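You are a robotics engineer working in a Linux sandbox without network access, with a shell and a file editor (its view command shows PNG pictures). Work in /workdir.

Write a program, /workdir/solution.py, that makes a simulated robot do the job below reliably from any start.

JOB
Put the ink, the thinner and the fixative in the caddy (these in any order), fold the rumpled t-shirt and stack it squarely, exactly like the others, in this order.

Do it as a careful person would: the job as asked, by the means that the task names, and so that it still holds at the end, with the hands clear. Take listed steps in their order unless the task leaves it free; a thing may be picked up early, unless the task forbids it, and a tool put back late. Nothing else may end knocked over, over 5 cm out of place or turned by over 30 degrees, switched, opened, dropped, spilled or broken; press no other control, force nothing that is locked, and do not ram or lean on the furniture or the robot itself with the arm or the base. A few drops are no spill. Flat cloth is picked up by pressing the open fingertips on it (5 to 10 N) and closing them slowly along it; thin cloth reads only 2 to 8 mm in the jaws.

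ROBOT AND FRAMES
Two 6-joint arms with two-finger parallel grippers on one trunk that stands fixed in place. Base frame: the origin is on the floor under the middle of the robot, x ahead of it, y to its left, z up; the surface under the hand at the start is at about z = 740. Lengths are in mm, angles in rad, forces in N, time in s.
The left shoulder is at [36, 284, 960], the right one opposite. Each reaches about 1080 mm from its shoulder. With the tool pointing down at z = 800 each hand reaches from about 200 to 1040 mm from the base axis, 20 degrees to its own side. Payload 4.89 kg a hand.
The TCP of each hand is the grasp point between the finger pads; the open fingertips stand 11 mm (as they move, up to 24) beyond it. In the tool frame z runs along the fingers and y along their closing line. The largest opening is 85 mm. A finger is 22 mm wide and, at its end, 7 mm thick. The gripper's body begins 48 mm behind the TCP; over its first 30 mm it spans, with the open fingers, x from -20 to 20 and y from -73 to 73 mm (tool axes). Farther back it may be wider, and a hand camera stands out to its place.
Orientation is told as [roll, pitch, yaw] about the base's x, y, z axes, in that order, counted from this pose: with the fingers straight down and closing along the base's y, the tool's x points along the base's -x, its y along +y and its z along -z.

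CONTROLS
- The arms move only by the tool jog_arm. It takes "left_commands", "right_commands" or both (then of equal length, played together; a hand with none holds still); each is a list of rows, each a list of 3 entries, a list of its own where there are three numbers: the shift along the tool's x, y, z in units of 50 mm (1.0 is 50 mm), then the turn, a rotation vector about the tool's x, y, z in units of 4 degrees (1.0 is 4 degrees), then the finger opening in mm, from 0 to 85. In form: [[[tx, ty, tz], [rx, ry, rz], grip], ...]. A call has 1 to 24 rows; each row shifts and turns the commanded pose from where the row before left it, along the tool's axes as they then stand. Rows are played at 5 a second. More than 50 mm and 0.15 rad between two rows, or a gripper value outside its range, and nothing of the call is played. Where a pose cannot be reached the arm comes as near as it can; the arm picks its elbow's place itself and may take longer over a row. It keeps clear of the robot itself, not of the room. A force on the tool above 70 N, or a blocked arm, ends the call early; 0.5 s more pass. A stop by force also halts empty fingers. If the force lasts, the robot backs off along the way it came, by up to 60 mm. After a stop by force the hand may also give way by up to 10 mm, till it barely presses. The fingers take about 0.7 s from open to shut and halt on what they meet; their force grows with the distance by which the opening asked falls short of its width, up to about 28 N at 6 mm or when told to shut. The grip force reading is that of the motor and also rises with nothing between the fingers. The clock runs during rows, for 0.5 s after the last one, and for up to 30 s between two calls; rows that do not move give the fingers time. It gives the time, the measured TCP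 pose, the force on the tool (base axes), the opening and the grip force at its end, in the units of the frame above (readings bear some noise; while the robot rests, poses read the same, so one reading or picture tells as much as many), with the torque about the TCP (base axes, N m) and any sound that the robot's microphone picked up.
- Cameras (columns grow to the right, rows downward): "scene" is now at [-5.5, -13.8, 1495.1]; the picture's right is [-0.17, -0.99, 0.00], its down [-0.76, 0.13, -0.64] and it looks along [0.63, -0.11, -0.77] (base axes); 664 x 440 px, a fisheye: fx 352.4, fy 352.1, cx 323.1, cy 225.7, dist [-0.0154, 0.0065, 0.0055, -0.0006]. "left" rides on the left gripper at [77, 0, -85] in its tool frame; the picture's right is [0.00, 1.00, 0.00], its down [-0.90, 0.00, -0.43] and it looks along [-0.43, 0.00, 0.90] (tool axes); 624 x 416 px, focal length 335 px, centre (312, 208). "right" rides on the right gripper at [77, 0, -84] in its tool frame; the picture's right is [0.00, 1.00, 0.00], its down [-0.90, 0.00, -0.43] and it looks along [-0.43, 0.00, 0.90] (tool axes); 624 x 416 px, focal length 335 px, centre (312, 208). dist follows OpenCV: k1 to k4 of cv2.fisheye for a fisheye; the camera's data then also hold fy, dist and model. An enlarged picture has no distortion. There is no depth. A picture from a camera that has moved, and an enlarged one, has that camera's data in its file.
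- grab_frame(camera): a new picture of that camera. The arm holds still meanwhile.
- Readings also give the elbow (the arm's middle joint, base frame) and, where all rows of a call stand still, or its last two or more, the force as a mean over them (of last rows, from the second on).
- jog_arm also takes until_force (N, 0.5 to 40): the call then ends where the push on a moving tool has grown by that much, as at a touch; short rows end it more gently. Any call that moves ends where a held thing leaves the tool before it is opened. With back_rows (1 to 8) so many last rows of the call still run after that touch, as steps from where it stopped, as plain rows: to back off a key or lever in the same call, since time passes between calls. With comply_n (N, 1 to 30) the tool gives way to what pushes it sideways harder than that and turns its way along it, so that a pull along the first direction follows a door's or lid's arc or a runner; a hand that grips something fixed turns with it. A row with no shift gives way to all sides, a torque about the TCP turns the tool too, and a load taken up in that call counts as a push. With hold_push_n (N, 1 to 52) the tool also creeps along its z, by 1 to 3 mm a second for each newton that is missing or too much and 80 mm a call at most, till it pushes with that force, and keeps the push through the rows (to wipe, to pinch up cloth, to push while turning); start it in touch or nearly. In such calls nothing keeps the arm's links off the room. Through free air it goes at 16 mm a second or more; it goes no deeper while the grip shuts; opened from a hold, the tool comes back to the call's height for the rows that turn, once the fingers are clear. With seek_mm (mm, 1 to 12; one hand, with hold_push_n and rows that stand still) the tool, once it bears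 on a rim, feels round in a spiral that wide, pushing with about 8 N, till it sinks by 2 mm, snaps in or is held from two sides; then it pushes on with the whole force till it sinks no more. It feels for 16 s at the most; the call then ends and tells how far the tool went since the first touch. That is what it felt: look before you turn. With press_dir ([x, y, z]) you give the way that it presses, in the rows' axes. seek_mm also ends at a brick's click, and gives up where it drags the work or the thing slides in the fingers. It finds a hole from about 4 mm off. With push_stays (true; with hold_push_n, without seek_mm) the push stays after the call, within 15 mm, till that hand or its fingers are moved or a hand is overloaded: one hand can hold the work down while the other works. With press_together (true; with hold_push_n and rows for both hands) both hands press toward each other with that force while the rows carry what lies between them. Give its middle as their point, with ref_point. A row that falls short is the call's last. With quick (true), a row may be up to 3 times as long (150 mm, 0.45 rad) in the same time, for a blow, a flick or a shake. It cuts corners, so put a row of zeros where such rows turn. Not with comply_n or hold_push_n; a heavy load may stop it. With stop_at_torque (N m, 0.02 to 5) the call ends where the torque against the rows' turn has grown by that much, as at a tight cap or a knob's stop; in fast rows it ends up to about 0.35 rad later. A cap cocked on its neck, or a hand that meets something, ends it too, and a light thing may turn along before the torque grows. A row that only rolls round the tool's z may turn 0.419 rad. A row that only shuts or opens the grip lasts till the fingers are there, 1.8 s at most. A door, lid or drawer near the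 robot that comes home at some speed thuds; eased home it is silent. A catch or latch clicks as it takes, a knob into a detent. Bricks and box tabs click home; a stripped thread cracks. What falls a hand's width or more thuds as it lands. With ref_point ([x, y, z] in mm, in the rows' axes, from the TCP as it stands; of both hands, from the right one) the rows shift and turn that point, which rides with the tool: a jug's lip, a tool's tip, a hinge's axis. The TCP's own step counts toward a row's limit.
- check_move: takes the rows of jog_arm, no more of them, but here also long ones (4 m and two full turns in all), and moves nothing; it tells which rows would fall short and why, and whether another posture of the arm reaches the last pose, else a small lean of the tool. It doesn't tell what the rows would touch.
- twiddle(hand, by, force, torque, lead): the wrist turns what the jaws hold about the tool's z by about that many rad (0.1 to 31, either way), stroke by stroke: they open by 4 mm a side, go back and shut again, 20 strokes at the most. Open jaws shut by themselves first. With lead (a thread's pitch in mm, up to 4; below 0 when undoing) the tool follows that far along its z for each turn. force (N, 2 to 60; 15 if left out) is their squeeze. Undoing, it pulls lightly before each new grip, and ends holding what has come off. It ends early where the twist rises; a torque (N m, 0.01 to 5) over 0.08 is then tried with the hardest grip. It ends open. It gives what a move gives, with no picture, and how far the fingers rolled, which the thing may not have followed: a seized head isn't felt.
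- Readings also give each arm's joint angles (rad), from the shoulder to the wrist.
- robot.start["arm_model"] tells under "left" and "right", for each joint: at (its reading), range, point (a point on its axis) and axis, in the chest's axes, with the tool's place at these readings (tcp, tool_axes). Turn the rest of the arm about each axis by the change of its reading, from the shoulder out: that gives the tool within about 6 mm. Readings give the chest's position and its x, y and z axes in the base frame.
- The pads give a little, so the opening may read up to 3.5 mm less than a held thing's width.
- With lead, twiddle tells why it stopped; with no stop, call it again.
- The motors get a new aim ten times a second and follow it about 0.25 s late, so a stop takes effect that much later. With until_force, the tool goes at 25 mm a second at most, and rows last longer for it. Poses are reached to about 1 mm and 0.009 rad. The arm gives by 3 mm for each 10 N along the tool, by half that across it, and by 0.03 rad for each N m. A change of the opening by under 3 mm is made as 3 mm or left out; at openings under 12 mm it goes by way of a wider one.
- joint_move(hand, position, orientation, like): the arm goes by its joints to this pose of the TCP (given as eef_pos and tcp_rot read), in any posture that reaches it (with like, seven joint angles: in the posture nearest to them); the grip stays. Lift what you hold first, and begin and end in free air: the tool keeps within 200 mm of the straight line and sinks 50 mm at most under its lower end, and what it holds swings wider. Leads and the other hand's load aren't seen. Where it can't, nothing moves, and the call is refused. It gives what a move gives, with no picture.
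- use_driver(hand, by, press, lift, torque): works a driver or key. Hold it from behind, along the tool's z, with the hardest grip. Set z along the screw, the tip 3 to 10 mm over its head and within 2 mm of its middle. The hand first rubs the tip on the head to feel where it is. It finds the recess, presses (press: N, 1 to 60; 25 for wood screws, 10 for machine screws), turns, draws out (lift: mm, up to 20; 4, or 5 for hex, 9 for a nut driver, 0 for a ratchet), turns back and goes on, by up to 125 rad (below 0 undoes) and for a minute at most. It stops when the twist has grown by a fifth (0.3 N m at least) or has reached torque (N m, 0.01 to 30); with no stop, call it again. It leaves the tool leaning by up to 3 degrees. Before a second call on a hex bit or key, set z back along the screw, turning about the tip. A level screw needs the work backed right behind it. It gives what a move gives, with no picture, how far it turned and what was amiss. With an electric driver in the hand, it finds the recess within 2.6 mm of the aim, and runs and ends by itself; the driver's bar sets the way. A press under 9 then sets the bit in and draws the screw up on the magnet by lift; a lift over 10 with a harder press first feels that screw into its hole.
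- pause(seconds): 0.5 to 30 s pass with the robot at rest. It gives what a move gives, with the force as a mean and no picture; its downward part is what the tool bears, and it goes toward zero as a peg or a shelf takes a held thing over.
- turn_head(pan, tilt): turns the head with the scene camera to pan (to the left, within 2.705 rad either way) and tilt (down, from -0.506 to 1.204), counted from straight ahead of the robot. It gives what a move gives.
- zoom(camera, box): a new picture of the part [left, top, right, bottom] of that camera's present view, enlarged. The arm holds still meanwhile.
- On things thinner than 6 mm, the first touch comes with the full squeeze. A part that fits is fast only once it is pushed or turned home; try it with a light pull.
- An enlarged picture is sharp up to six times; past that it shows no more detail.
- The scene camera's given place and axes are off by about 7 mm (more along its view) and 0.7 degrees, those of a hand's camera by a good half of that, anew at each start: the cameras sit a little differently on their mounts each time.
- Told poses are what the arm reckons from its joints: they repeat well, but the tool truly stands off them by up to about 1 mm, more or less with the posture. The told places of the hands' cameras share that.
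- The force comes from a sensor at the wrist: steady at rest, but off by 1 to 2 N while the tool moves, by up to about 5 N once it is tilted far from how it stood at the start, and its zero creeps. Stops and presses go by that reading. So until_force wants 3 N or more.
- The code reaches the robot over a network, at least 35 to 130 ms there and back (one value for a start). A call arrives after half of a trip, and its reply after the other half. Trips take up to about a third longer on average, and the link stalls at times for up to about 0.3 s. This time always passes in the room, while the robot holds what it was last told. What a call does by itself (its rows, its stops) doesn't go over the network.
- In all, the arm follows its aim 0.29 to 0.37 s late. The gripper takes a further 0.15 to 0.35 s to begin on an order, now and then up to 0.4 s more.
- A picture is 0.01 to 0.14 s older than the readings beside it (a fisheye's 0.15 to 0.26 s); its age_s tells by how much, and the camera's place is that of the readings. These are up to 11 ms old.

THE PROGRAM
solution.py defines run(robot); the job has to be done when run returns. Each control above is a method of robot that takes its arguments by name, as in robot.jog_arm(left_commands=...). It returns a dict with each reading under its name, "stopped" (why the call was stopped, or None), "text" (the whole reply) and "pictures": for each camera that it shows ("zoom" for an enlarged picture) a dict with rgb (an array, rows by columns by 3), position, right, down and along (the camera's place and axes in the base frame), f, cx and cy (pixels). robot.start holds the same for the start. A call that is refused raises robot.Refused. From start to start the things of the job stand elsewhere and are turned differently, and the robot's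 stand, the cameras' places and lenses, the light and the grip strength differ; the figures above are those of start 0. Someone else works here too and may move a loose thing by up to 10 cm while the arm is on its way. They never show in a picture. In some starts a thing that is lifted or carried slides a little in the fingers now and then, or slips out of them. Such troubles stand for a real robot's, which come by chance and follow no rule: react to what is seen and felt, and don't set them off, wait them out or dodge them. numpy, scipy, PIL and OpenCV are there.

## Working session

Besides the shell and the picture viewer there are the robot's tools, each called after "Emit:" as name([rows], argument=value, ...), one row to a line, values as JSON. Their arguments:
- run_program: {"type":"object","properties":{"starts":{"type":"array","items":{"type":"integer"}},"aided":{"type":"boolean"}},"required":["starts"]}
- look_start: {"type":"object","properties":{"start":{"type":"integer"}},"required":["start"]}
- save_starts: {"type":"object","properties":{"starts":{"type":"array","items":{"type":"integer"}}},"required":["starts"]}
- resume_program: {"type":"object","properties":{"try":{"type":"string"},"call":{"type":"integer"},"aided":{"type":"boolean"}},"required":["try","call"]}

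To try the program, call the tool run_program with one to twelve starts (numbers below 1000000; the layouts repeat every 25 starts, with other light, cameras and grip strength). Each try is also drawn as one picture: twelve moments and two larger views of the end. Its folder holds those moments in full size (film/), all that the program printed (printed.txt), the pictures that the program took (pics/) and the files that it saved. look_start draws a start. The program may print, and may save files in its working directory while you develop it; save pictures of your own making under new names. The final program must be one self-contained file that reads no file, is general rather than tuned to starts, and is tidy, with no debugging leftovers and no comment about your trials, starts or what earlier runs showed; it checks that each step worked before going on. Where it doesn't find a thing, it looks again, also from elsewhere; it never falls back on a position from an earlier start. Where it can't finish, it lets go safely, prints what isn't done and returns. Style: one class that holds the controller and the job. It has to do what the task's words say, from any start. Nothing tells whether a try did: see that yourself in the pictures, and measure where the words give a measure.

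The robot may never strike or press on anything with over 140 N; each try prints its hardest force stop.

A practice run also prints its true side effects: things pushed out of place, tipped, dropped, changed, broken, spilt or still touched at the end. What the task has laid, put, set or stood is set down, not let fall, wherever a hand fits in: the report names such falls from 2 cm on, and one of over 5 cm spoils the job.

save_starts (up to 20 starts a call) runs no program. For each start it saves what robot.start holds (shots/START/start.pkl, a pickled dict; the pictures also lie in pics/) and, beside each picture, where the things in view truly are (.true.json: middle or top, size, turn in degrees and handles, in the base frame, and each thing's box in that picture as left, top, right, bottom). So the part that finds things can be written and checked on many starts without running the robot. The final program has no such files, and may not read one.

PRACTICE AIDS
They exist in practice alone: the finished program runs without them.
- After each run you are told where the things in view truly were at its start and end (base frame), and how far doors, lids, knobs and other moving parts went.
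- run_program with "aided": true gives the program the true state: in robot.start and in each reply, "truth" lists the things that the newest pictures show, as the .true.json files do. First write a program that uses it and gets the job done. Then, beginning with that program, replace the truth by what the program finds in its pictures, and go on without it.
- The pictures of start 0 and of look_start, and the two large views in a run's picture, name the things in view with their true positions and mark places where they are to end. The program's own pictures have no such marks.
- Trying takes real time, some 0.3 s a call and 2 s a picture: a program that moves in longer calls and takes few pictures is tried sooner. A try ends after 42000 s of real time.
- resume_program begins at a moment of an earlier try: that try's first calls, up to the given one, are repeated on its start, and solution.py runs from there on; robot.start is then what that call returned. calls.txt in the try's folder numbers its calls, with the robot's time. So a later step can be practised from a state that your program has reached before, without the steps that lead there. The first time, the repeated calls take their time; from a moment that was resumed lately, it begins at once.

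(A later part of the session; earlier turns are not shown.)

```bash
cd /workdir; wc -l src/*.py; cat src/4_shirt.py
```

```text
  323 src/1_motion.py
  264 src/2_vision.py
  178 src/3_bottles.py
  660 src/4_shirt.py
 1425 total
    # ---------------------------------------------------------------- handling cloth

    def tracks(self, waypoints, splay, yaws=None):
        """Tracks through waypoints {hand: (x, y, z) and perhaps a lean}.

        Two hands turn with the line between them, and lean apart by the splay.
        """
        pair = len(waypoints[0]) == 2
        angles = np.unwrap([bearing(at["left"] - at["right"]) if pair else 0 for at in waypoints], period=360)
        yaws = yaws or dict.fromkeys(SIDE, angles[0])
        return {hand: [self.pose(at[hand], at[hand][2], yaws[hand] + angle - angles[0], 0,
                                 np.append(at[hand], [0, 0])[3:5] - pair * SIDE[hand] * splay * way(angle))
                       for at, angle in zip(waypoints, angles)] for hand in waypoints[0]}

    @staticmethod
    def abreast(centre, z, angle, span):
        """A waypoint with the hands a span apart; the left one is at this bearing from the right one."""
        return {hand: np.append(centre + side * span / 2 * way(angle), z) for hand, side in SIDE.items()}

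    def swing(self, start, goal, span):
        """Waypoints from one (x, y, z, bearing) of the two hands to another, the span staying the same."""
        stages = np.linspace(start, goal, int(abs(goal[3] - start[3]) / 20) + 2)[1:]
        return [self.abreast(stage[:2], stage[2], stage[3], span) for stage in stages]

    @staticmethod
    def arcs(starts, goals, end_height, roll=0.0, least_height=32):
        """Waypoints that turn a flap over, the fingers rolling with it by some degrees."""
        def on_arc(start, goal, angle):
            share = (1 - np.cos(angle)) / 2
            height = (end_height + roll / 5) * angle / np.pi + max(0.3 * length(goal - start), least_height) * np.sin(angle)
            return np.array([*start + share * (goal - start), TABLE + height, *share * roll * unit(start - goal)])

        return [{hand: on_arc(starts[hand], goals[hand], angle) for hand in starts}
                for angle in np.linspace(0, np.pi, 7)]

    def options(self, plans, splays=(0,), yaw=None):
        yaws = None if yaw is None else dict.fromkeys(SIDE, yaw)
        return [self.tracks(plan, splay, yaws) for splay in splays for plan in plans]

    def grasp(self, options, twists=(0, -40, 40, 90), opening=36, press=False, least_width=0.6):
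        """Pinches the cloth at the start of the tracks that suit the hands best; gives the tracks from there."""
        tracks = self.best_tracks(options, twists)
        empty = {hand: self.fit(hand, track[0]) for hand, track in tracks.items()}
        self.travel({hand: self.altered(self.backed(pose), opening=opening) for hand, pose in empty.items()})
        for attempt in range(3):
            self.pinch(empty, opening, press or attempt > 0)
            empty = {hand: pose + self.pose(7 * unit(self.cloth_centre - pose[:2]), 0, 0, 0)
                     for hand, pose in empty.items() if self.width(hand) <= max(least_width - attempt, 0.6)}
            if not empty:
                return {hand: track[1:] for hand, track in tracks.items()}
        raise RuntimeError("the pinch doesn't take")

    def pinch(self, poses, opening, press):
        """Sets the open fingertips on the cloth, shuts them along it and lifts a little."""
        def over(pose, height, gap):
            slopes = np.abs(self.axes(pose)[2, :2])
            return self.altered(pose, z=pose[2] + height + slopes @ [11, opening / 2], opening=gap)

        if any(self.opening[hand] != opening for hand in poses):
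            self.fingers(poses, opening)
        if not self.move({hand: [over(pose, 30, opening), over(pose, 10 if press else 0, opening)]
                          for hand, pose in poses.items()}):
            raise RuntimeError("the fingers met something on their way down")
        if press:
            self.fingers(poses, opening, rows=6, hold_push_n=7)
            self.fingers(poses, 0, hold_push_n=7)
        else:
            self.fingers(poses, 0)
        self.move({hand: [self.altered(self.where(hand), z=self.where(hand)[2] + 12)] for hand in poses})

    def holds(self, hand):
        return self.opening[hand] == 0 and self.width(hand) > 0.6

    def carry(self, tracks, step=45.0, needs_all=True):
        """Follows the tracks with the cloth; a stop is passed over as long as the hands that are needed still hold."""
        for _ in range(4):
            hand = next(iter(tracks))
            path = np.array([self.where(hand)] + list(tracks[hand]))[:, :3]
            arrived = self.move(tracks, step)
            if needs_all and not all(map(self.holds, tracks)):
                raise RuntimeError("the cloth slipped out")
            if arrived:
                return
            here = self.where(hand)[:3]
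            leg = np.argmin(length(path[:-1] - here) + length(path[1:] - here) - length(np.diff(path, axis=0)))
            tracks = {hand: track[leg:] for hand, track in tracks.items()}
        raise RuntimeError("an arm is blocked")

    def carry_on(self, waypoints):
        """Carries the cloth from where the hands are through further waypoints."""
        def room(tracks):
            bodies = [[self.body(hand, self.fit(hand, pose)) for pose in track[1:]] for hand, track in tracks.items()]
            return min(20, *map(self.headroom, sum(bodies, [])), *(map(self.gap, *bodies) if len(bodies) == 2 else ()))

        now = {hand: self.where(hand) for hand in waypoints[0]}
        waypoints = [{hand: pose[:3] for hand, pose in now.items()}] + waypoints
        yaws = {hand: pose[5] for hand, pose in now.items()}
        tracks = max((self.tracks(waypoints, splay, yaws) for splay in (0, 12, 24, -12)), key=room)
        self.carry({hand: track[1:] for hand, track in tracks.items()})

    def let_go(self, hands, opening=32):
        """Opens the fingers and draws them back."""
        self.fingers(hands, opening)
        self.move({hand: [self.backed(self.where(hand))] for hand in hands})

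    def room_at(self, points):
        """How far points on the table are from its edges and from the things on it."""
        depth, sideways = local(self.table, points)
        return np.min([depth, TABLE_DEPTH - 30 - depth, sideways - 20,
                       self.off_box(self.boxes["pile"], points), self.off_box(self.boxes["caddy"], points) - 15], axis=0)

    def work_place(self, outline, stages, angles):
        """The frame on the free table that takes a shape and suits the hands best for the work on it.

        The outline lists (along, half width) in rising order. A stage is the splays that it allows and the plans by
        which it can be done, with their waypoints given in the frame.
        """
        origins, axes = GRID[50:500:7, 200:800:7].reshape(-1, 2), way(np.array(angles, float))
        frames = origins[None], axes[:, None]
        stations, halves = np.transpose(outline)
        room_map, room = self.room_at(GRID), np.inf
        for along in np.union1d(stations, np.arange(stations[0], stations[-1], 50)):
            for across in np.interp(along, stations, halves) * np.linspace(-1, 1, 7):
                cells = np.int32((place(frames, along, across) - GRID[0, 0]) / CELL)
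                room = np.minimum(room, room_map[tuple(np.clip(cells, 0, np.array(room_map.shape) - 1).T)].T)

        def lean(plan):
            return np.max([self.lean_needed(hand, place(frames, along, across), z) * (1 if z < HOVER else 0.5)
                           for at in plan for hand, (along, across, z) in at.items()], axis=0)

        def hands_room(frame, splays, plans):
            plans = [[{hand: np.append(place(frame, *point[:2]), point[2]) for hand, point in at.items()}
                      for at in plan] for plan in plans]
            return self.choose(self.options(plans, splays, bearing(frame[1]) if len(plans[0][0]) == 1 else None))[1]

        leans = np.array([np.min([lean(plan) for plan in plans], axis=0) for _, plans in stages])
        cost = leans.max(0) + leans.mean(0) + np.interp(room, (-60, -10, 12, 60), (3000, 50, 7, 0))
        cost += 0.03 * np.abs(np.array(angles) - np.mean(angles))[:, None]
        cramp, tried = np.zeros_like(cost), {}
        while len(tried) < 120:
            angle, origin = np.unravel_index((cost + cramp).argmin(), cost.shape)
            if (angle, origin) in tried:
                break
            lack = 28 - min(28, *(hands_room((origins[origin], axes[angle]), *stage) for stage in stages))
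            distance = length(origins - origins[origin]) + 250 * length(axes - axes[angle])[:, None]
            cramp = np.maximum(cramp, 1.5 * (lack - 0.6 * distance))
            tried[angle, origin] = cost[angle, origin] + 1.5 * lack
        angle, origin = min(tried, key=tried.get)
        return origins[origin], axes[angle]

    @staticmethod
    def level(*places):
        """A plan with the hands side by side in a frame, from places (along, half span, height)."""
        return [{hand: (along, side * half, TABLE + height) for hand, side in SIDE.items()}
                for along, half, height in places]

    def fold_place(self):
        """Where the shirt is to lie flat, from its collar toward its hem."""
        stages = [((0, 24), [self.level((-54, 145, 540), (428, 145, 7))]),
                  ((22, 30), [self.level((417, 62, 0), (62, 62, 27))])]
        for side, (along, start, goal) in itertools.product((1, -1), ((120, 208, -10), (430, 140, 43))):
            flap = (along, side * start, TABLE), (along, side * goal, TABLE + 20)
            stages.append(((0,), [[{hand: point} for point in flap] for hand in SIDE]))
        return self.work_place([(-25, 55), *SHIRT], stages, range(-90, 31, 5))

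    def sleeves_place(self):
        """Where the shirt is laid by its sleeves: the frame between the hands as they let go."""
        stages = [((0,), [self.level((-367, 235, 490), (0, 235, 7))]), ((0, 24), [self.level((-290, 145, 0))])]
        return self.work_place([(-340, 170), (-130, 170), (-80, 235), (20, 235)], stages, range(-70, 21, 10))

    @staticmethod
    def lay_profile(hang):
        """How far short of their goal and how high the hands are as they lay cloth that hangs this far."""
        return (hang + 42, TABLE + hang + 37), (hang + 30, TABLE + hang + 7), (45, TABLE + 22), (0, TABLE + 7)

    def spread(self, points, by_hem, fold_place):
        """Lifts the shirt by two points, pulls it taut and lays it down, dragging it flat.

        Held by the hem it is laid in the fold place, else where there is most room.
        Gives the frame of the lay (between the hands, the way they went) and where the hands let go.
        """
        centre, span = (points["left"] + points["right"]) / 2, length(points["left"] - points["right"])
        angle = 90 + wrap(bearing(points["left"] - points["right"]) - 90)
        lays = {True: ((place(fold_place, 428), fold_place[1]), 440), False: (self.sleeves_place(), 325)}
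        frame, hang = lays[by_hem]
        top, turned = TABLE + (540 if by_hem else 490), np.clip(angle, 55, 120)
        spots = centre + np.concatenate([radius * way(np.arange(0, 360, 15.0)) for radius in (90, 190)])
        cost = 0.2 * length(spots - place(frame, -hang))
        cost += np.maximum(130 - np.minimum(self.room_at(spots), self.room_at((centre + spots) / 2)), 0)
        for hand, side in SIDE.items():
            cost += self.lean_needed(hand, spots + side * span / 2 * way(turned), top)
            cost += np.maximum(local(self.table, spots + side * 270 * way(turned))[0] - TABLE_DEPTH + 130, 0)
        stage = [*spots[cost.argmin()], top, turned]

        def lifting(share):
            low = [*centre + share * (stage[:2] - centre), TABLE + 110, angle + share * (turned - angle)]
            return ([self.abreast(centre, TABLE, angle, span), self.abreast(np.array(low[:2]), *low[2:], span)]
                    + self.swing(low, stage, span))

        def laying(frame, hang, span):
            turned = bearing(frame[1]) + 90
            profile = self.lay_profile(hang)
            return (self.swing(stage, [*place(frame, -profile[0][0]), stage[2], turned], span)
                    + [self.abreast(place(frame, -short), z, turned, span) for short, z in profile])

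        lay, twists = laying(frame, hang, 290 if by_hem else 410), (0, -40, 40)
        options = self.options([lifting(0) + lay], (0, 12, 24))
        if self.choose(options, twists)[1] < 8:
            options = self.options([lifting(share) + lay for share in (0, 0.5, 0.9)], (0, 12, 24, -14))
        self.carry({hand: track[:-len(lay)] for hand, track in self.grasp(options, twists).items()})
        span = self.pull_taut(stage)
        frame, hang = lays[by_hem and span < 345]
        self.carry_on([self.abreast(np.array(stage[:2]), stage[2], stage[3], span)] + laying(frame, hang, span))
        ends = [self.where(hand)[:2] for hand in SIDE]
        self.let_go(SIDE)
        return frame, ends

    def pull_taut(self, stage):
        """Draws the hands apart till the cloth pulls; gives the span at which it is just slack."""
        goal = self.abreast(np.array(stage[:2]), stage[2], stage[3], 540)
        self.move({hand: [np.append(goal[hand], self.where(hand)[3:])] for hand in SIDE}, until_force=3)
        if not all(map(self.holds, SIDE)):
            raise RuntimeError("the cloth slipped out")
        return length(self.where("left")[:2] - self.where("right")[:2]) - 22

    def trail(self, hand):
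        """Lays the shirt, which hangs from one hand, out on the free table, with an end toward each hand."""
        other = next(iter(SIDE.keys() - {hand}))
        path = [(-400, 0, TABLE + 540), (-30, 0, TABLE + 40), (0, 0, TABLE + 7)]
        ends = [[dict(zip(SIDE, pair))] for pair in itertools.permutations([(0, 0, TABLE), (-420, 0, TABLE)])]
        stages = [((0,), [[{hand: point} for point in path]]), ((0,), ends)]
        frame = self.work_place([(-470, 110), (-260, 150), (30, 70)], stages, [*range(-135, -44, 15), *range(45, 136, 15)])
        self.move({other: [self.altered(self.where(other), z=max(self.where(other)[2], HOVER), opening=36)]})
        now = self.where(hand)
        self.travel({hand: self.altered(now, z=max(now[2], HOVER))})
        self.carry_on([{hand: np.append(now[:2], TABLE + 540)}]
                      + [{hand: np.append(place(frame, along), z)} for along, _, z in path])
        self.let_go([hand])

    def move_clear(self, point, z, yaw):
        """Takes the shirt at one point, with the hand that suits it, and trails it out."""
        plans = [[{hand: np.append(point, z)}] for hand in SIDE]
        self.trail(*self.grasp(self.options(plans, yaw=yaw), press=z > TABLE))

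    def start_afresh(self):
        """Moves the shirt clear by the corner that is easiest to take; if it isn't on the table, it is on the pile."""
        if self.cloth_centre is None:
            return self.take_off_pile()
< truncated lines 255-399 >
...preads the shirt by two corners, or first draws one into reach; gives where it then lies, and the lay.

        A lay is its frame, where the hands let go, and whether they held the hem.
        """
        points = dict(zip(SIDE, self.grip_points(corners)))
        needy = max(SIDE, key=lambda hand: length(points[hand] - BASE[hand]))
        if length(points[needy] - BASE[needy]) > (1060 if by_hem else 1010):
            return (self.cloth_centre + self.fetch(points[needy], needy)) / 2, None
        frame, ends = self.spread(points, by_hem, fold_place)
        by_hem = by_hem and length(ends[0] - ends[1]) <= 345
        return place(frame, -210 if by_hem else -150), (frame, ends, by_hem)

    def awkwardness(self, points):
        """How badly a pair of points suits the left and the right hand."""
        leans = [self.lean_needed(hand, point, TABLE) for hand, point in zip(SIDE, points)]
        return sum(leans) + 0.3 * (points[1][1] - points[0][1])

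    def far_corners(self, last_lay):
        """Two corners to lift by: the one that hung lowest and the held one farther from it, or the two farthest apart."""
        corners = self.corners()
        if last_lay is not None:
            frame, ends, _ = last_lay
            lowest = corners[local(frame, corners)[0].argmin()]
            held = corners[length(corners - max(ends, key=lambda end: length(end - lowest))).argmin()]
            if length(held - lowest) > 200:
                return [held, lowest]
        return list(max(itertools.combinations(corners, 2), key=lambda pair: length(pair[0] - pair[1])))

    def trailing_corners(self, frame):
        """The outermost corners toward the back of a frame, the left one first."""
        corners = self.corners()
        along, across = local(frame, corners)
        return [corners[(side * across - 0.5 * along).argmax()] for side in SIDE.values()]

    # ---------------------------------------------------------------- folding and stacking

    def collar_lane(self, frame):
        """How far the collar's middle, between its two tips, lies to the left of a frame that starts at the collar."""
        along, across = local(frame, self.cloth)
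        lanes = np.arange(-90, 91, 2.0)
        rim = np.array([along[np.abs(across - lane) < 2].min(initial=along.min() + 45) for lane in lanes])
        tips = np.minimum(rim[:-10] + rim[10:] - 2 * rim[5:-5], 12)
        return lanes[29:-29][ndimage.gaussian_filter1d(tips[:-48] + tips[48:], 1.5).argmax()]

    def demand(self, errors, limit, complaint):
        """Raises if an error passes the limit, which widens as time runs short."""
        if np.abs(errors).max() > limit * np.interp(self.state["clock"] / TIME_LIMIT, (0.4, 0.8), (1, 1.6)):
            raise RuntimeError(complaint)

    def flap(self, frame, side, crease, part):
        """Where to pinch a part of one side, and where to lay it for the side to fold along a crease."""
        station, closeness, slack = part
        along, across = local(frame, self.cloth)
        start = self.grip_point(side * across - closeness * np.abs(along - station), left_of(frame[1]))
        along, across = local(frame, start)
        return start, place(frame, along, side * min(2 * crease + slack - side * across, 60))

    def turning(self, frame, flaps, teams, least_height=32):
        """The options for turning flaps over at once, each team of hands taking them in its order."""
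        starts, goals = zip(*flaps)
        return self.options([self.arcs(dict(zip(team, starts)), dict(zip(team, goals)), 16, roll, least_height)
                             for roll in ROLLS for team in teams], yaw=bearing(frame[1]))

    def turn_over(self, frame, tracks):
        self.carry(tracks, 30, needs_all=False)
        self.let_go(tracks)
        self.look_at_shirt(place(frame, 220), height=10)

    def turn_singly(self, frame, start, goal, least_height=32):
        self.turn_over(frame, self.grasp(self.turning(frame, [(start, goal)], [[hand] for hand in SIDE], least_height)))

    def fold_side(self, frame, side, crease, other_half):
        """Folds one side in, at once if both hands reach it, else seam first; gives the shirt's frame after that.

        The crease is to be this far from the middle, and at the hem the other edge is other_half from it.
        """
        def found_again(frame):
            collar = place(frame, local(frame, self.cloth)[0].min(), self.collar_lane(frame))
            return collar, unit(place(frame, 400, self.edges(frame, 400)[int(side < 0)] + side * other_half) - collar)

        frame = found_again(frame)
        sleeve, seam, corner = (self.flap(frame, side, crease, part) for part in (SLEEVE, SEAM, CORNER))
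        teams = [team for team in itertools.permutations(SIDE) if self.lean_needed(team[1], corner[0], TABLE) < 9]
        together = self.turning(frame, [sleeve, corner], teams)
        if together and self.choose(together, (0, -20, 20))[1] > 6:
            self.turn_over(frame, self.grasp(together, (0, -20, 20)))
        else:
            self.turn_singly(frame, *seam, least_height=42)
            self.turn_singly(frame, self.flap(frame, side, crease, SLEEVE)[0], sleeve[1])
        for mends_left in (3, 2, 1, 0):
            frame = found_again(frame)
            along, across = local(frame, self.cloth)
            shoulder, hem = ((side * across)[part].max() for part in (along < 260, along > 330))
            waist = side * self.edges(frame, 300)[int(side > 0)]
            if max(shoulder, hem) <= crease + 36 and hem <= waist + 24:
                return frame
            if mends_left and shoulder > crease + 36:
                self.turn_singly(frame, *self.flap(frame, side, crease, SLEEVE))
            elif mends_left:
                start = self.flap(frame, side, crease, STRAY_CORNER)[0]
                self.turn_singly(frame, start, place(frame, along.max() - 16, side * 40), least_height=50)
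        raise RuntimeError("a side doesn't stay folded")

    def fold_sides(self, frame):
        """Folds the flat shirt to a strip; gives the strip's frame."""
        first = -1 if length(place(frame, 220, -150)) < length(place(frame, 220, 150)) else 1
        frame = self.fold_side(frame, first, FOLDED_HALF_WIDTH, np.ptp(self.edges(frame, 400)) / 2)
        excess = first * self.edges(frame, 120)[int(first > 0)] - FOLDED_HALF_WIDTH
        frame = self.fold_side(frame, -first, FOLDED_HALF_WIDTH - np.clip(0.4 * excess, -6, 6), FOLDED_HALF_WIDTH)
        frame = self.centred(frame, 90, 50)
        widths = np.array([np.ptp(self.edges(frame, station)) for station in (90, 150, 220)])
        self.demand(widths - 2 * FOLDED_HALF_WIDTH - 6, 24, "the strip is not as wide as the pile")
        self.demand(local(frame, self.cloth)[1], FOLDED_HALF_WIDTH + 32, "the sides aren't folded straight")
        lane = self.collar_lane(frame)
        self.demand(lane, 22, "the collar is off the middle")
        return place(frame, 0, lane / 2), frame[1]

    def end_corners(self, frame, inset, margin):
        """Places for the two hands just inside the corners of a strip's far end, and the strip's length."""
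        along, across = local(frame, self.cloth)
        end = np.median([along[np.abs(across - lane) < 5].max(initial=0) for lane in np.linspace(-60, 60, 7)])
        edges = self.edges(frame, end - 32)
        return {"left": place(frame, end - inset, edges[1] - margin),
                "right": place(frame, end - inset, edges[0] + margin)}, end

    def fold_hem(self, frame):
        """Folds the hem up to the collar; gives the packet's frame."""
        starts, end = self.end_corners(frame, 28, 20)
        station = 2 * FOLDED_LENGTH - (end - 28) + 33
        lanes = local(frame, np.array([starts[hand] for hand in SIDE]))[1]
        half_span = min(np.ptp(lanes) / 2, FOLDED_HALF_WIDTH - 20)
        goals = {hand: place(frame, station, lanes.mean() + side * half_span) for hand, side in SIDE.items()}
        options = self.options([self.arcs(starts, goals, 29, roll) for roll in ROLLS], (22, 30))
        self.carry(self.grasp(options, (0,), press=True), 30)
        self.let_go(SIDE)
        self.look_at_shirt(place(frame, 115), NARROW, height=16)
        along = local(frame, self.cloth)[0]
        axis = unit(place(frame, along.max() - 35, self.edges(frame, along.max() - 35).mean()) - frame[0])
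        frame = frame[0] + along.min() * axis, axis
        self.demand(np.ptp(along) - FOLDED_LENGTH - 3, 22, "the packet is not as long as the pile")
        self.demand(local(frame, self.cloth)[1], FOLDED_HALF_WIDTH + 29, "the hem isn't folded straight")
        return frame

    def stack(self, frame):
        """Lifts the packet by its fold and lays it, face up, on the pile."""
        starts, end = self.end_corners(frame, 22, 24)
        self.measure_pile()
        before = self.overview()[0]
        pile, top, hang = self.pile[0], TABLE + 40, end - 25
        centre, span = (starts["left"] + starts["right"]) / 2, length(starts["left"] - starts["right"])
        aside = local(frame, centre)[1]
        angle, pile_angle = bearing(frame[1]) + 90, bearing(pile[1]) + 90
        last = 42 - end / 2
        raised = [*centre - 0.8 * hang * frame[1], top + hang + 20, angle]
        waypoints = [self.abreast(centre - back * frame[1], TABLE + height, angle, span)
                     for back, height in ((0, 0), (15, 50))]
        waypoints += self.swing([*centre, TABLE, angle], raised, span)
        waypoints += self.swing(raised, [*place(pile, last + hang + 40, aside), top + hang + 50, pile_angle], span)
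        lowering = [self.abreast(place(pile, last + short, aside), top + height, pile_angle, span)
                    for short, height in ((hang + 30, hang), (25, 45), (0, 28))]
        tracks = self.grasp(self.options([waypoints + lowering], (18, 26)), (0,), 50, press=True, least_width=3.5)
        self.carry({hand: track[:-3] for hand, track in tracks.items()})
        self.lay_squarely({hand: track[-4:] for hand, track in tracks.items()}, (place(pile, last, aside), pile[1]), before)
        self.let_go(SIDE, 34)

    def lay_squarely(self, tracks, end, before):
        """Lowers the hanging packet onto the pile, then draws it on or lays it anew till its collar is over the one below.

        The tracks lead from where it hangs to the frame at their end; the picture shows the pile without it.
        """
        goal, steps = end, (1, 2, 3)
        for _ in range(3):
            turn = wrap(bearing(goal[1]) - bearing(end[1]))
            self.carry({hand: [self.pose(place(goal, *local(end, pose[:2])), pose[2], pose[5] + turn, 0, pose[3:5])
                               for pose in (track[step] for step in steps)] for hand, track in tracks.items()}, 30)
            beyond, beside = np.clip(self.landing(before), -35, 35)
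            if abs(beside) > 13:
                goal, steps = shifted(goal, -beyond, -0.3 * beside, -0.5 * np.degrees(beside / 175)), (2, 1, 0, 1, 2, 3)
            elif abs(beyond) > 9:
                goal, steps = shifted(goal, -beyond, 0, 0), (3,) if beyond > 0 else (2, 1, 0, 1, 2, 3)
            else:
                return

    def landing(self, before):
        """The held packet's offset on the pile; if the hands hide its print, they lean apart for a second look."""
        offset = self.collar_offset(before, self.picture("scene"))
        if offset is None:
            now = {hand: self.where(hand) for hand in SIDE}
            lean = self.pose((0, 0), 0, 0, 0, 22 * left_of(self.pile[0][1]))
            self.carry({hand: [now[hand] - side * lean] for hand, side in SIDE.items()})
            offset = self.collar_offset(before, self.picture("scene"))
            self.carry({hand: [now[hand]] for hand in SIDE})
        return offset or (0, 0)

    def stack_fault(self):
        """How far the stack's edges, its size, its turn or its print's middle are off those of the pile before."""
        frame, half, _ = self.pile
        now = self.find_pile(self.survey(frame[0], 450, NARROW), TABLE + 58)
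        if now is None:
            return np.inf
        (centre, axis), growth, motif = now[0], now[1] - half, now[2]
        overhang = np.abs(local(frame, centre)) + growth
        return max(*overhang, *2 * growth - 4, 150 * length(axis - frame[1]), abs(local(frame, motif)[1]))

    def take_off_pile(self):
        frame = self.pile[0]
        self.cloth_centre = frame[0]
        self.move_clear(place(frame, 50), TABLE + 52, bearing(frame[1]))

    def fold_and_stack(self):
        self.measure_pile()
        on_pile = False
        for _ in range(4):
            try:
                if on_pile:
                    self.check_time(needed=350)
                    on_pile = False
                    self.take_off_pile()
                self.stack(self.fold_hem(self.fold_sides(self.flatten())))
                on_pile = True
                if self.stack_fault() < STACK_TOLERANCE:
                    return
            except self.setbacks as setback:
                self.recover(setback)
        raise RuntimeError("it doesn't come out square")

    # ---------------------------------------------------------------- the whole job

    def check_time(self, needed=0):
        if self.state["clock"] + needed > TIME_LIMIT:
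            raise TimeoutError("out of time")

    def recover(self, setback):
        """Gets the hands free after a setback, setting down what they hold; tells whether they had lifted it."""
        print(f"Setback at {self.state['clock']:.0f} s: {setback}.")
        shut = [hand for hand in SIDE if self.opening[hand] == 0]
        holding = [hand for hand in shut if self.holds(hand)]
        bottle = [hand for hand in holding if self.width(hand) > 20]
        high = [hand for hand in holding if self.where(hand)[2] > TABLE + 70
                or self.off_box(self.boxes["pile"], self.where(hand)[:2]) < 0]
        moved = any(self.where(hand)[2] > TABLE + 40 for hand in shut)
        try:
            if bottle:
                self.move({bottle[0]: [self.altered(self.where(bottle[0]), z=BOTTLE_GRIP)]}, until_force=4)
            elif high:
                self.trail(high[0])
        except self.setbacks as second:
            print(f"It can't be set down properly: {second}.")
        shut = [hand for hand in shut if self.opening[hand] == 0]
        if shut:
            self.let_go(shut, 44)
        return moved

    def run(self):
        bottles = self.stow_bottles, "the bottles are not all in the caddy"
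        for step, undone in (bottles, (self.fold_and_stack, "the t-shirt is not neatly folded and stacked"), bottles):
            try:
                step()
            except (TimeoutError, *self.setbacks) as reason:
                print(f"Not done: {undone} ({reason}).")
        try:
            self.travel(REST)
        except self.setbacks as reason:
            print(f"The arms are not back at rest ({reason}).")


def run(robot):
    Job(robot).run()
```

```bash
cd /workdir; cat src/1_motion.py; cat /tmp/trail.py; cat /tmp/slip.py; cat /tmp/ed.py
```

```text
"""Puts three bottles in a caddy, then folds a rumpled t-shirt and stacks it on the pile of folded ones.

Lengths are in mm, angles in degrees.
A pose is [x, y, z, lean x, lean y, yaw, opening]: where the shut fingertips are, which way and how far the fingers
lean off the vertical, and their turn. A track is a list of poses; tracks of the two hands are played in step.
A frame is (origin, axis) on the table; a point in it is (along the axis, to the left of it).
A box is (frame, half sizes, height of its top).
"""
import itertools

import cv2
import numpy as np
from scipy import ndimage, optimize
from scipy.spatial import cKDTree
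from scipy.spatial.transform import Rotation

TABLE, TABLE_DEPTH, HOVER = 740.0, 797.0, 870.0
SIDE = {"left": 1, "right": -1}
BASE = {hand: np.array([60.0, 420.0 * side]) for hand, side in SIDE.items()}
REST = {"left": np.array([430.0, 560, 1080, 0, 0, -60, 36]), "right": np.array([430.0, -450, 1080, 0, 0, 60, 36])}
DOWN = np.diag([-1.0, 1.0, -1.0])
UP = np.array([0.0, 0.0, 1.0])
FINGERTIP = 24.0

CELL = 2.0
GRID = np.stack(np.meshgrid(np.arange(100, 1400, CELL), np.arange(-750, 950, CELL), indexing="ij"), -1)
BOTTLE_HUES = {"ink": (315, 368), "thinner": (36, 66), "fixative": (216, 250)}
CADDY_HUES = (180, 213)
SKY_HUES, SEA_HUES = (320, 385), (208, 250)
PANS = (-0.05, -0.4, 0.35)
NARROW, WIDE = (-150, 0), (-300, -110, 80)
BOTTLE_GRIP = TABLE + 36
TIME_LIMIT = 800.0
STACK_TOLERANCE = 24.0
ROLLS = (35, 18, 0)

# Half of the flat shirt, from the collar to the hem, and the size that it is folded to.
SHIRT = np.array([(0, 55), (30, 100), (60, 145), (112, 230), (185, 195), (230, 156), (445, 156)], float)
FOLDED_LENGTH, FOLDED_HALF_WIDTH = 219.0, 89.0
# Parts of a side to fold it by: how far from the collar, how closely to keep to that, and the cloth that the crease takes.
SLEEVE, SEAM, CORNER, STRAY_CORNER = (125, 0.35, 17), (355, 2.0, 14), (500, 1.0, 16), (500, 0.3, 0)


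def way(angle):
    return np.stack([np.cos(np.radians(angle)), np.sin(np.radians(angle))], -1)


def bearing(vector):
    return np.degrees(np.arctan2(vector[..., 1], vector[..., 0]))


def length(vector):
    return np.linalg.norm(vector, axis=-1)


def unit(vector):
    return vector / max(length(vector), 1e-9)


def left_of(vector):
    return np.stack([-vector[..., 1], vector[..., 0]], -1)


def wrap(angle, period=360):
    return (angle + period / 2) % period - period / 2


def place(frame, along, across=0.0):
    return frame[0] + along * frame[1] + across * left_of(frame[1])


def shifted(frame, along, across, turn):
    return place(frame, along, across), way(bearing(frame[1]) + turn)


def local(frame, points):
    return (points - frame[0]) @ frame[1], (points - frame[0]) @ left_of(frame[1])


class Job:
    """The two-arm controller and the job. A step that fails raises RuntimeError and is taken up again by its caller."""

    def __init__(self, robot):
        self.robot = robot
        self.state = robot.start
        self.setbacks = (RuntimeError, ValueError, robot.Refused)
        self.opening = {hand: 85.0 for hand in SIDE}
        self.boxes = {}
        self.table = self.pile = None
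        self.cloth = self.outline = self.cloth_tree = self.cloth_centre = None
        self.face_up = False

    # ---------------------------------------------------------------- the arms

    @staticmethod
    def pose(point, z, yaw, opening, lean=(0.0, 0.0)):
        return np.array([point[0], point[1], z, lean[0], lean[1], yaw, opening], float)

    @staticmethod
    def altered(pose, z=None, opening=None):
        return np.array([*pose[:2], pose[2] if z is None else z, *pose[3:6], pose[6] if opening is None else opening])

    @staticmethod
    def axes(pose):
        """The tool's axes, as columns."""
        lean = cv2.Rodrigues(np.radians([pose[4], -pose[3], 0.0]))[0]
        return lean @ cv2.Rodrigues(np.radians([0.0, 0.0, pose[5]]))[0] @ DOWN

    def backed(self, pose):
        """The pose drawn back along its fingers, to above all things on the table."""
        fingers = self.axes(pose)[:, 2]
        return pose + np.append(fingers * max(HOVER - pose[2], 0) / fingers[2], np.zeros(4))

    def where(self, hand):
        """The measured pose, with its yaw counted the way the wrist is wound."""
        axes = Rotation.from_euler("xyz", self.state[hand + "_tcp_rot"]).as_matrix() @ DOWN
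        tip = np.array(self.state[hand + "_eef_pos"]) + FINGERTIP * axes[:, 2]
        lean = unit(axes[:2, 2]) * np.degrees(np.arccos(min(-axes[2, 2], 1.0)))
        turn = self.axes(self.pose(tip, 0, 0, 0, lean)).T @ axes
        joints = np.degrees(self.state[hand + "_joint angles"])
        wound = SIDE[hand] * (joints[6] - joints[0])
        return self.pose(tip, tip[2], wound + wrap(-bearing(turn[:2, 0]) - wound), self.opening[hand], lean)

    def posture(self, hand, pose):
        """The tool's axes, the arm's forward direction, shoulder to forearm's end, and the wrist's roll."""
        axes = self.axes(pose)
        wrist = pose[:3] - (242 + FINGERTIP) * axes[:, 2] - [*BASE[hand], 960]
        heading = bearing(wrist) + SIDE[hand] * np.degrees(np.arcsin(134 / max(length(wrist[:2]), 140)))
        ahead = np.append(way(heading), 0)
        (x, y, z), (ax, ay, _) = axes[:, 2], ahead
        link = unit(np.array([-z * ax, -z * ay, x * ax + y * ay]))
        forearm_end = wrist - 100 * link
        roll = bearing(-(link @ axes))
        roll += 360 * np.round((pose[5] - heading - roll) / 360)
        return axes, ahead, np.array([forearm_end @ ahead, forearm_end[2]]), roll

    def fit(self, hand, pose):
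        """The pose with the extra lean that the arm needs to reach it, and a yaw that the wrist can give."""
        def strain(trial):
            forward, up = self.posture(hand, trial)[2]
            span = np.hypot(max(forward, 0), up)
            return span - np.clip(span, 160, 803)

        sign = np.sign(strain(pose))
        if sign:
            lean = self.pose((0, 0), 0, 0, 0, sign * way(bearing(pose[:2] - BASE[hand]) + 8 * SIDE[hand]))
            low, high = 0.0, 66.0
            for _ in range(8):
                middle = (low + high) / 2
                low, high = (middle, high) if sign * strain(pose + middle * lean) > 0 else (low, middle)
            pose = pose + high * lean
        roll = self.posture(hand, pose)[3]
        return pose - self.pose((0, 0), 0, roll - np.clip(roll, -168, 168), 0)

    def body(self, hand, pose):
        """Balls (x, y, z, radius) that cover the arm; the first thirty are the upper arm, the last ten the fingers."""
        axes, ahead, reach, _ = self.posture(hand, pose)
        x, y, z = axes.T
        span = np.clip(length(reach), 40, 816)
        raised = bearing(reach) + np.degrees(np.arccos((425 ** 2 + span ** 2 - 392 ** 2) / (850 * span)))
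        shoulder = np.append(BASE[hand], 960)
        elbow, forearm_end = (shoulder + a * ahead + b * UP for a, b in (425 * way(raised), reach))
        inward = -SIDE[hand] * np.append(left_of(ahead), 0)
        tcp = pose[:3] - FINGERTIP * z
        wrist = tcp - 242 * z
        links = [(shoulder + 136 * inward, shoulder + 136 * inward + 0.1 * (elbow - shoulder), 86),
                 (shoulder + 138 * inward, elbow + 138 * inward, 62),
                 (elbow + 80 * inward, elbow + 155 * inward - 0.1 * (elbow - shoulder), 96),
                 (elbow, forearm_end, 62), (forearm_end, forearm_end + 144 * inward, 50),
                 (forearm_end + 134 * inward, wrist, 48),
                 (wrist - 20 * z, tcp - 100 * z, 45), (tcp - 65 * z + 40 * y, tcp - 65 * z - 40 * y, 24),
                 (tcp - 95 * z + 60 * x, tcp - 95 * z + 85 * x, 25), (tcp - 110 * z - 30 * x, tcp - 110 * z - 50 * x, 22),
                 (tcp - 50 * z, tcp + 14 * z, 16)]
        ends = np.array([[[*a, radius], [*b, radius]] for a, b, radius in links])
        share = np.linspace(0, 1, 10)[:, None]
        return (ends[:, :1] * (1 - share) + ends[:, 1:] * share).reshape(-1, 4)

    @staticmethod
    def gap(first, second):
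        return (length(first[:, None, :3] - second[:, :3]) - first[:, None, 3] - second[:, 3]).min()

    @staticmethod
    def off_box(box, points):
        """Level distance from a box; below zero inside it."""
        along, across = np.abs(local(box[0], points)) - np.reshape(box[1], (2,) + (1,) * (np.ndim(points) - 1))
        return np.hypot(np.maximum(along, 0), np.maximum(across, 0)) + np.minimum(np.maximum(along, across), 0)

    def wall_room(self, body):
        """How far an arm keeps off the wall behind the table."""
        return TABLE_DEPTH - (local(self.table, body[:, :2])[0] + body[:, 3]).max() if self.table else np.inf

    def headroom(self, body):
        """How far an arm, its fingers aside, keeps off the wall, the table and the things on it."""
        balls = body[:-10]
        room = balls[:, 2] - TABLE
        for box in self.boxes.values():
            room = np.minimum(room, np.hypot(np.maximum(self.off_box(box, balls[:, :2]), 0),
                                             np.maximum(balls[:, 2] - box[2], 0)))
        return min((room - balls[:, 3]).min(), self.wall_room(body))

    def clearance(self, poses):
        """How far the arms keep off each other and off the wall."""
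        bodies = [self.body(hand, poses[hand]) for hand in SIDE]
        return min(self.gap(*bodies), *map(self.wall_room, bodies))

    def row(self, start, goal):
        before, after = self.axes(start), self.axes(goal)
        shift = goal[:3] - start[:3] - FINGERTIP * (after - before)[:, 2]
        return shift @ before, cv2.Rodrigues(before.T @ after)[0].ravel()

    def move(self, tracks, step=45.0, **options):
        """Leads the hands through their tracks; tells whether they got there."""
        now = {hand: self.where(hand) for hand in SIDE}
        rows, aims = {hand: [] for hand in tracks}, []
        least_gap = min(self.clearance(now) - 5, 0)
        for goals in zip(*tracks.values()):
            goals = {hand: self.fit(hand, goal) for hand, goal in zip(tracks, goals)}
            count, excess = 0, np.inf
            while excess > 1:
                count = max(count + 1, int(np.ceil(count * min(excess, 60))))
                if count > 150:
                    raise RuntimeError("no smooth way for the arm")
                legs = {hand: [now[hand]] + [self.fit(hand, pose) for pose in np.linspace(now[hand], goal, count + 1)[1:]]
                        for hand, goal in goals.items()}
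                steps = {hand: [self.row(a, b) for a, b in zip(leg, leg[1:])] for hand, leg in legs.items()}
                excess = max(max(length(shift) / step, length(turn) / 0.14)
                             for leg in steps.values() for shift, turn in leg)
            for index in range(count, 0, -2):
                if self.clearance({**now, **{hand: leg[index] for hand, leg in legs.items()}}) < least_gap:
                    raise RuntimeError("an arm would meet the other or the wall")
            aims += list(zip(*legs.values()))[1:]
            for hand, goal in goals.items():
                rows[hand] += [[(shift / 50).tolist(), (np.degrees(turn) / 4).tolist(), float(goal[6])]
                               for shift, turn in steps[hand]]
                now[hand] = legs[hand][-1]
        for first in range(0, len(aims), 24):
            self.play({hand: rows[hand][first:first + 24] for hand in rows}, **options)
            misses = [length(self.where(hand)[:3] - aim[:3]) for hand, aim in zip(rows, aims[:first + 24][-1])]
            if self.state["stopped"] or max(misses) > 20:
                return False
        return True

    def play(self, rows, **options):
        self.state = self.robot.jog_arm(**{hand + "_commands": rows[hand] for hand in rows}, **options)
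        self.opening.update({hand: rows[hand][-1][2] for hand in rows})

    def fingers(self, hands, opening, rows=1, **options):
        self.play({hand: [[[0, 0, 0], [0, 0, 0], float(opening)]] * rows for hand in hands}, **options)

    def width(self, hand):
        return self.state[hand + "_gripper_width"]

    def travel(self, goals):
        """Takes hands through the air to their goals, and the others to rest, by a route that keeps the arms apart."""
        now = {hand: self.where(hand) for hand in SIDE}
        low = {hand: [self.backed(pose)] for hand, pose in now.items() if pose[2] < HOVER - 15}
        if low:
            self.move(low)
            now = {hand: self.where(hand) for hand in SIDE}
        rest = {hand: self.altered(REST[hand], opening=self.opening[hand]) for hand in SIDE}
        goals = {hand: self.fit(hand, goal) for hand, goal in goals.items()}
        end = {**rest, **goals}

        def least_gap(route):
            return min(self.clearance({hand: self.fit(hand, a[hand] + share * (b[hand] - a[hand])) for hand in SIDE})
                       for a, b in zip([now] + route, route) for share in np.linspace(0.1, 1, 8))

        routes = [[end]] + [[{**now, hand: end[hand]}, end] for hand in SIDE]
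        routes += [[{**now, first: rest[first]}, {**end, first: rest[first]}, end] for first in SIDE] + [[rest, end]]
        enough = min(40, self.clearance(end) - 5, self.clearance(now) - 5)
        route = next((route for route in routes if least_gap(route) >= enough), None) or max(routes, key=least_gap)
        if not self.move({hand: [stage[hand] for stage in route] for hand in SIDE}):
            raise RuntimeError("an arm was stopped on its way")

    def choose(self, options, twists=(0,)):
        """Of several sets of tracks, each with the cameras on either side, the best one, and the room that it leaves."""
        best, best_score, best_room = None, -np.inf, None
        for tracks in options:
            choices = []
            for hand, track in tracks.items():
                unturned = self.posture(hand, self.fit(hand, self.pose(track[0], track[0][2], 0, 0, track[0][3:5])))[3]
                roll = wrap(track[0][5] + unturned, 180)
                turns = np.array([roll, roll - np.copysign(180, roll)]) - unturned - track[0][5]
                choices.append([self.rated(hand, track, turn, twist) for turn in turns for twist in twists])
            for chosen in itertools.product(*choices):
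                room = min(choice["room"] for choice in chosen)
                cost = sum(choice["cost"] for choice in chosen)
                if len(chosen) == 2 and min(room, 30) - cost > best_score:
                    room = min(room, *map(self.gap, chosen[0]["bodies"], chosen[1]["bodies"]))
                score = min(room, 30) + 5 * min(room - 8, 0) - cost
                if score > best_score:
                    best, best_score, best_room = dict(zip(tracks, (choice["track"] for choice in chosen))), score, room
            if best_score > 22:
                break
        return best, best_room

    def best_tracks(self, options, twists=(0,)):
        tracks, room = self.choose(options, twists)
        if room < 3:
            raise RuntimeError("no room for the hands")
        return tracks

    def rated(self, hand, track, turn, twist):
        """A track twisted so that both fingertips meet the table at its start, with its room and its drawbacks."""
        turned = np.array(track)
        for twist in twist + np.array(sorted(range(-90, 91, 5), key=abs)):
            turned[:, 5] = np.array(track)[:, 5] + turn + twist
            slope = abs(self.axes(self.fit(hand, turned[0]))[2, 1])
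            if slope < 0.09:
                break
        fitted = np.array([self.fit(hand, pose) for pose in turned])
        bodies = [self.body(hand, pose) for pose in (self.backed(fitted[0]), *fitted, self.backed(fitted[-1]))]
        unwound, lean = np.abs(fitted[:, 5] - turned[:, 5]), length(fitted[0, 3:5])
        cost = unwound[0] + 0.3 * unwound.max() + 0.01 * abs(turned[0, 5] - REST[hand][5]) + 0.15 * (abs(twist) + lean)
        room = min(*map(self.headroom, bodies), 5 * (62 - length(fitted[:, 3:5]).max()), 400 * (0.25 - slope))
        return {"track": list(turned), "bodies": bodies, "room": room, "cost": cost}

    def lean_needed(self, hand, points, z):
        """The lean with which a hand reaches these points at a height; large where it can't."""
        ranges = np.arange(600, 1101, 25.0)
        leans = [length(self.fit("left", self.pose(BASE["left"] + [r, 0], z, 0, 0))[3:5]) for r in ranges]
        distance = length(points - BASE[hand])
        return np.interp(distance, ranges, leans) + np.maximum(distance - 1050, 0) + np.maximum(280 - distance, 0)
import sys; A=sys.argv[1:]; sys.argv=['x']; exec(open('/workdir/tools/sim.py').read().split('class J(Job)')[0])
for i in map(int,A):
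    f=F(i); j=Job(f); j.boxes={'pile':(f.pile,np.array([112,98.]),785),'caddy':(f.cad,np.array([81,39.]),780),'bottles':(f.cad,np.array([74,22.]),820)}; j.table=f.tab
    for hand in SIDE:
        other='left' if hand=='right' else 'right'
        path = [(-400, 0, TABLE + 540), (-30, 0, TABLE + 40), (0, 0, TABLE + 7)]
        ends = [[dict(zip(SIDE, pair))] for pair in itertools.permutations([(0, 0, TABLE), (-420, 0, TABLE)])]
        stages = [((0,), [[{hand: point} for point in path]]), ((0,), ends)]
        fr = j.work_place([(-470, 110), (-260, 150), (30, 70)], stages, [*range(-135, -44, 15), *range(45, 136, 15)])
        s=SIDE[other]; res=[]
        for rest in (REST[other],np.array([300,s*760,1080,0,0,-30*s,36.])):
            P=[j.pose(place(fr,a),z,REST[hand][5],0) for a,_,z in path]; P=list(np.linspace(P[0],P[1],4))
            res.append([round(j.gap(j.body(hand,j.fit(hand,p)),j.body(other,j.fit(other,rest)))) for p in P])
        if min(res[0])<40 or min(j.wall_room(j.body(hand,j.fit(hand,p))) for p in P)<20: print(i,hand,place(fr,-400).round(),fr[0].round(),res,[round(j.wall_room(j.body(hand,j.fit(hand,p)))) for p in P],flush=True)
import sys,copy; A=sys.argv[1:]; sys.argv=['x']; exec(open('/workdir/tools/sim.py').read().split('for i in [int(a)')[0])
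class K(J):
    n=0
    def best_tracks(s,*a): return Job.best_tracks(s,*a)
    def collar_offset(s,a,b): return (0,0)
    def probe(s,tag):
        for h in SIDE:
            f=s.robot; keep=(copy.deepcopy(f.r),dict(f.held),f.st,f.cloth.copy(),f.top,f.worst,dict(f.p0),dict(s.opening),s.state,getattr(f,'ones',0))
            o=[x for x in SIDE if x!=h][0]; f.held.pop(o,None); f.r[o+'_gripper_width']=0.; s.state=dict(f.r,stopped=None); f.worst=999; rel=f.release; f.release=lambda r:None
            try: s.trail(h); res='' if f.worst>15 else 'gap%d'%f.worst
            except RuntimeError as e:
                import traceback; res=str(e)[:12]+'@'+'/'.join(x.name for x in traceback.extract_tb(e.__traceback__)[2:4])+str(s.where(h)[:3].round())
            if res: print('  ',tag,h,res,flush=True)
            f.r,f.held,f.st,f.cloth,f.top,f.worst,f.p0,s.opening,s.state,f.ones=keep; f.release=rel
    def carry(s,*a,**k):
        super().carry(*a,**k)
        import inspect; who=inspect.stack(0)[1].function
        if who in('spread','stack') and len(s.robot.held)==2: s.probe(who+':'+s.robot.st)
    def pull_taut(s,stage):
        r=Job.pull_taut(s,stage); s.probe('taut:'+s.robot.st); return r
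for i in map(int,A):
    print(i,flush=True); K(F(i)).run()
def sub(f,a,b,n=1):
    s=open(f).read(); assert s.count(a)>=1,(f,a); assert n==0 or s.count(a)==n,(f,a,s.count(a)); open(f,'w').write(s.replace(a,b))
def cut(f,a,b,new):
    s=open(f).read(); i=s.index(a); k=s.index(b,i); open(f,'w').write(s[:i]+new+s[k:])
M,V,B,S=['/workdir/src/%s.py'%n for n in ('1_motion','2_vision','3_bottles','4_shirt')]
```

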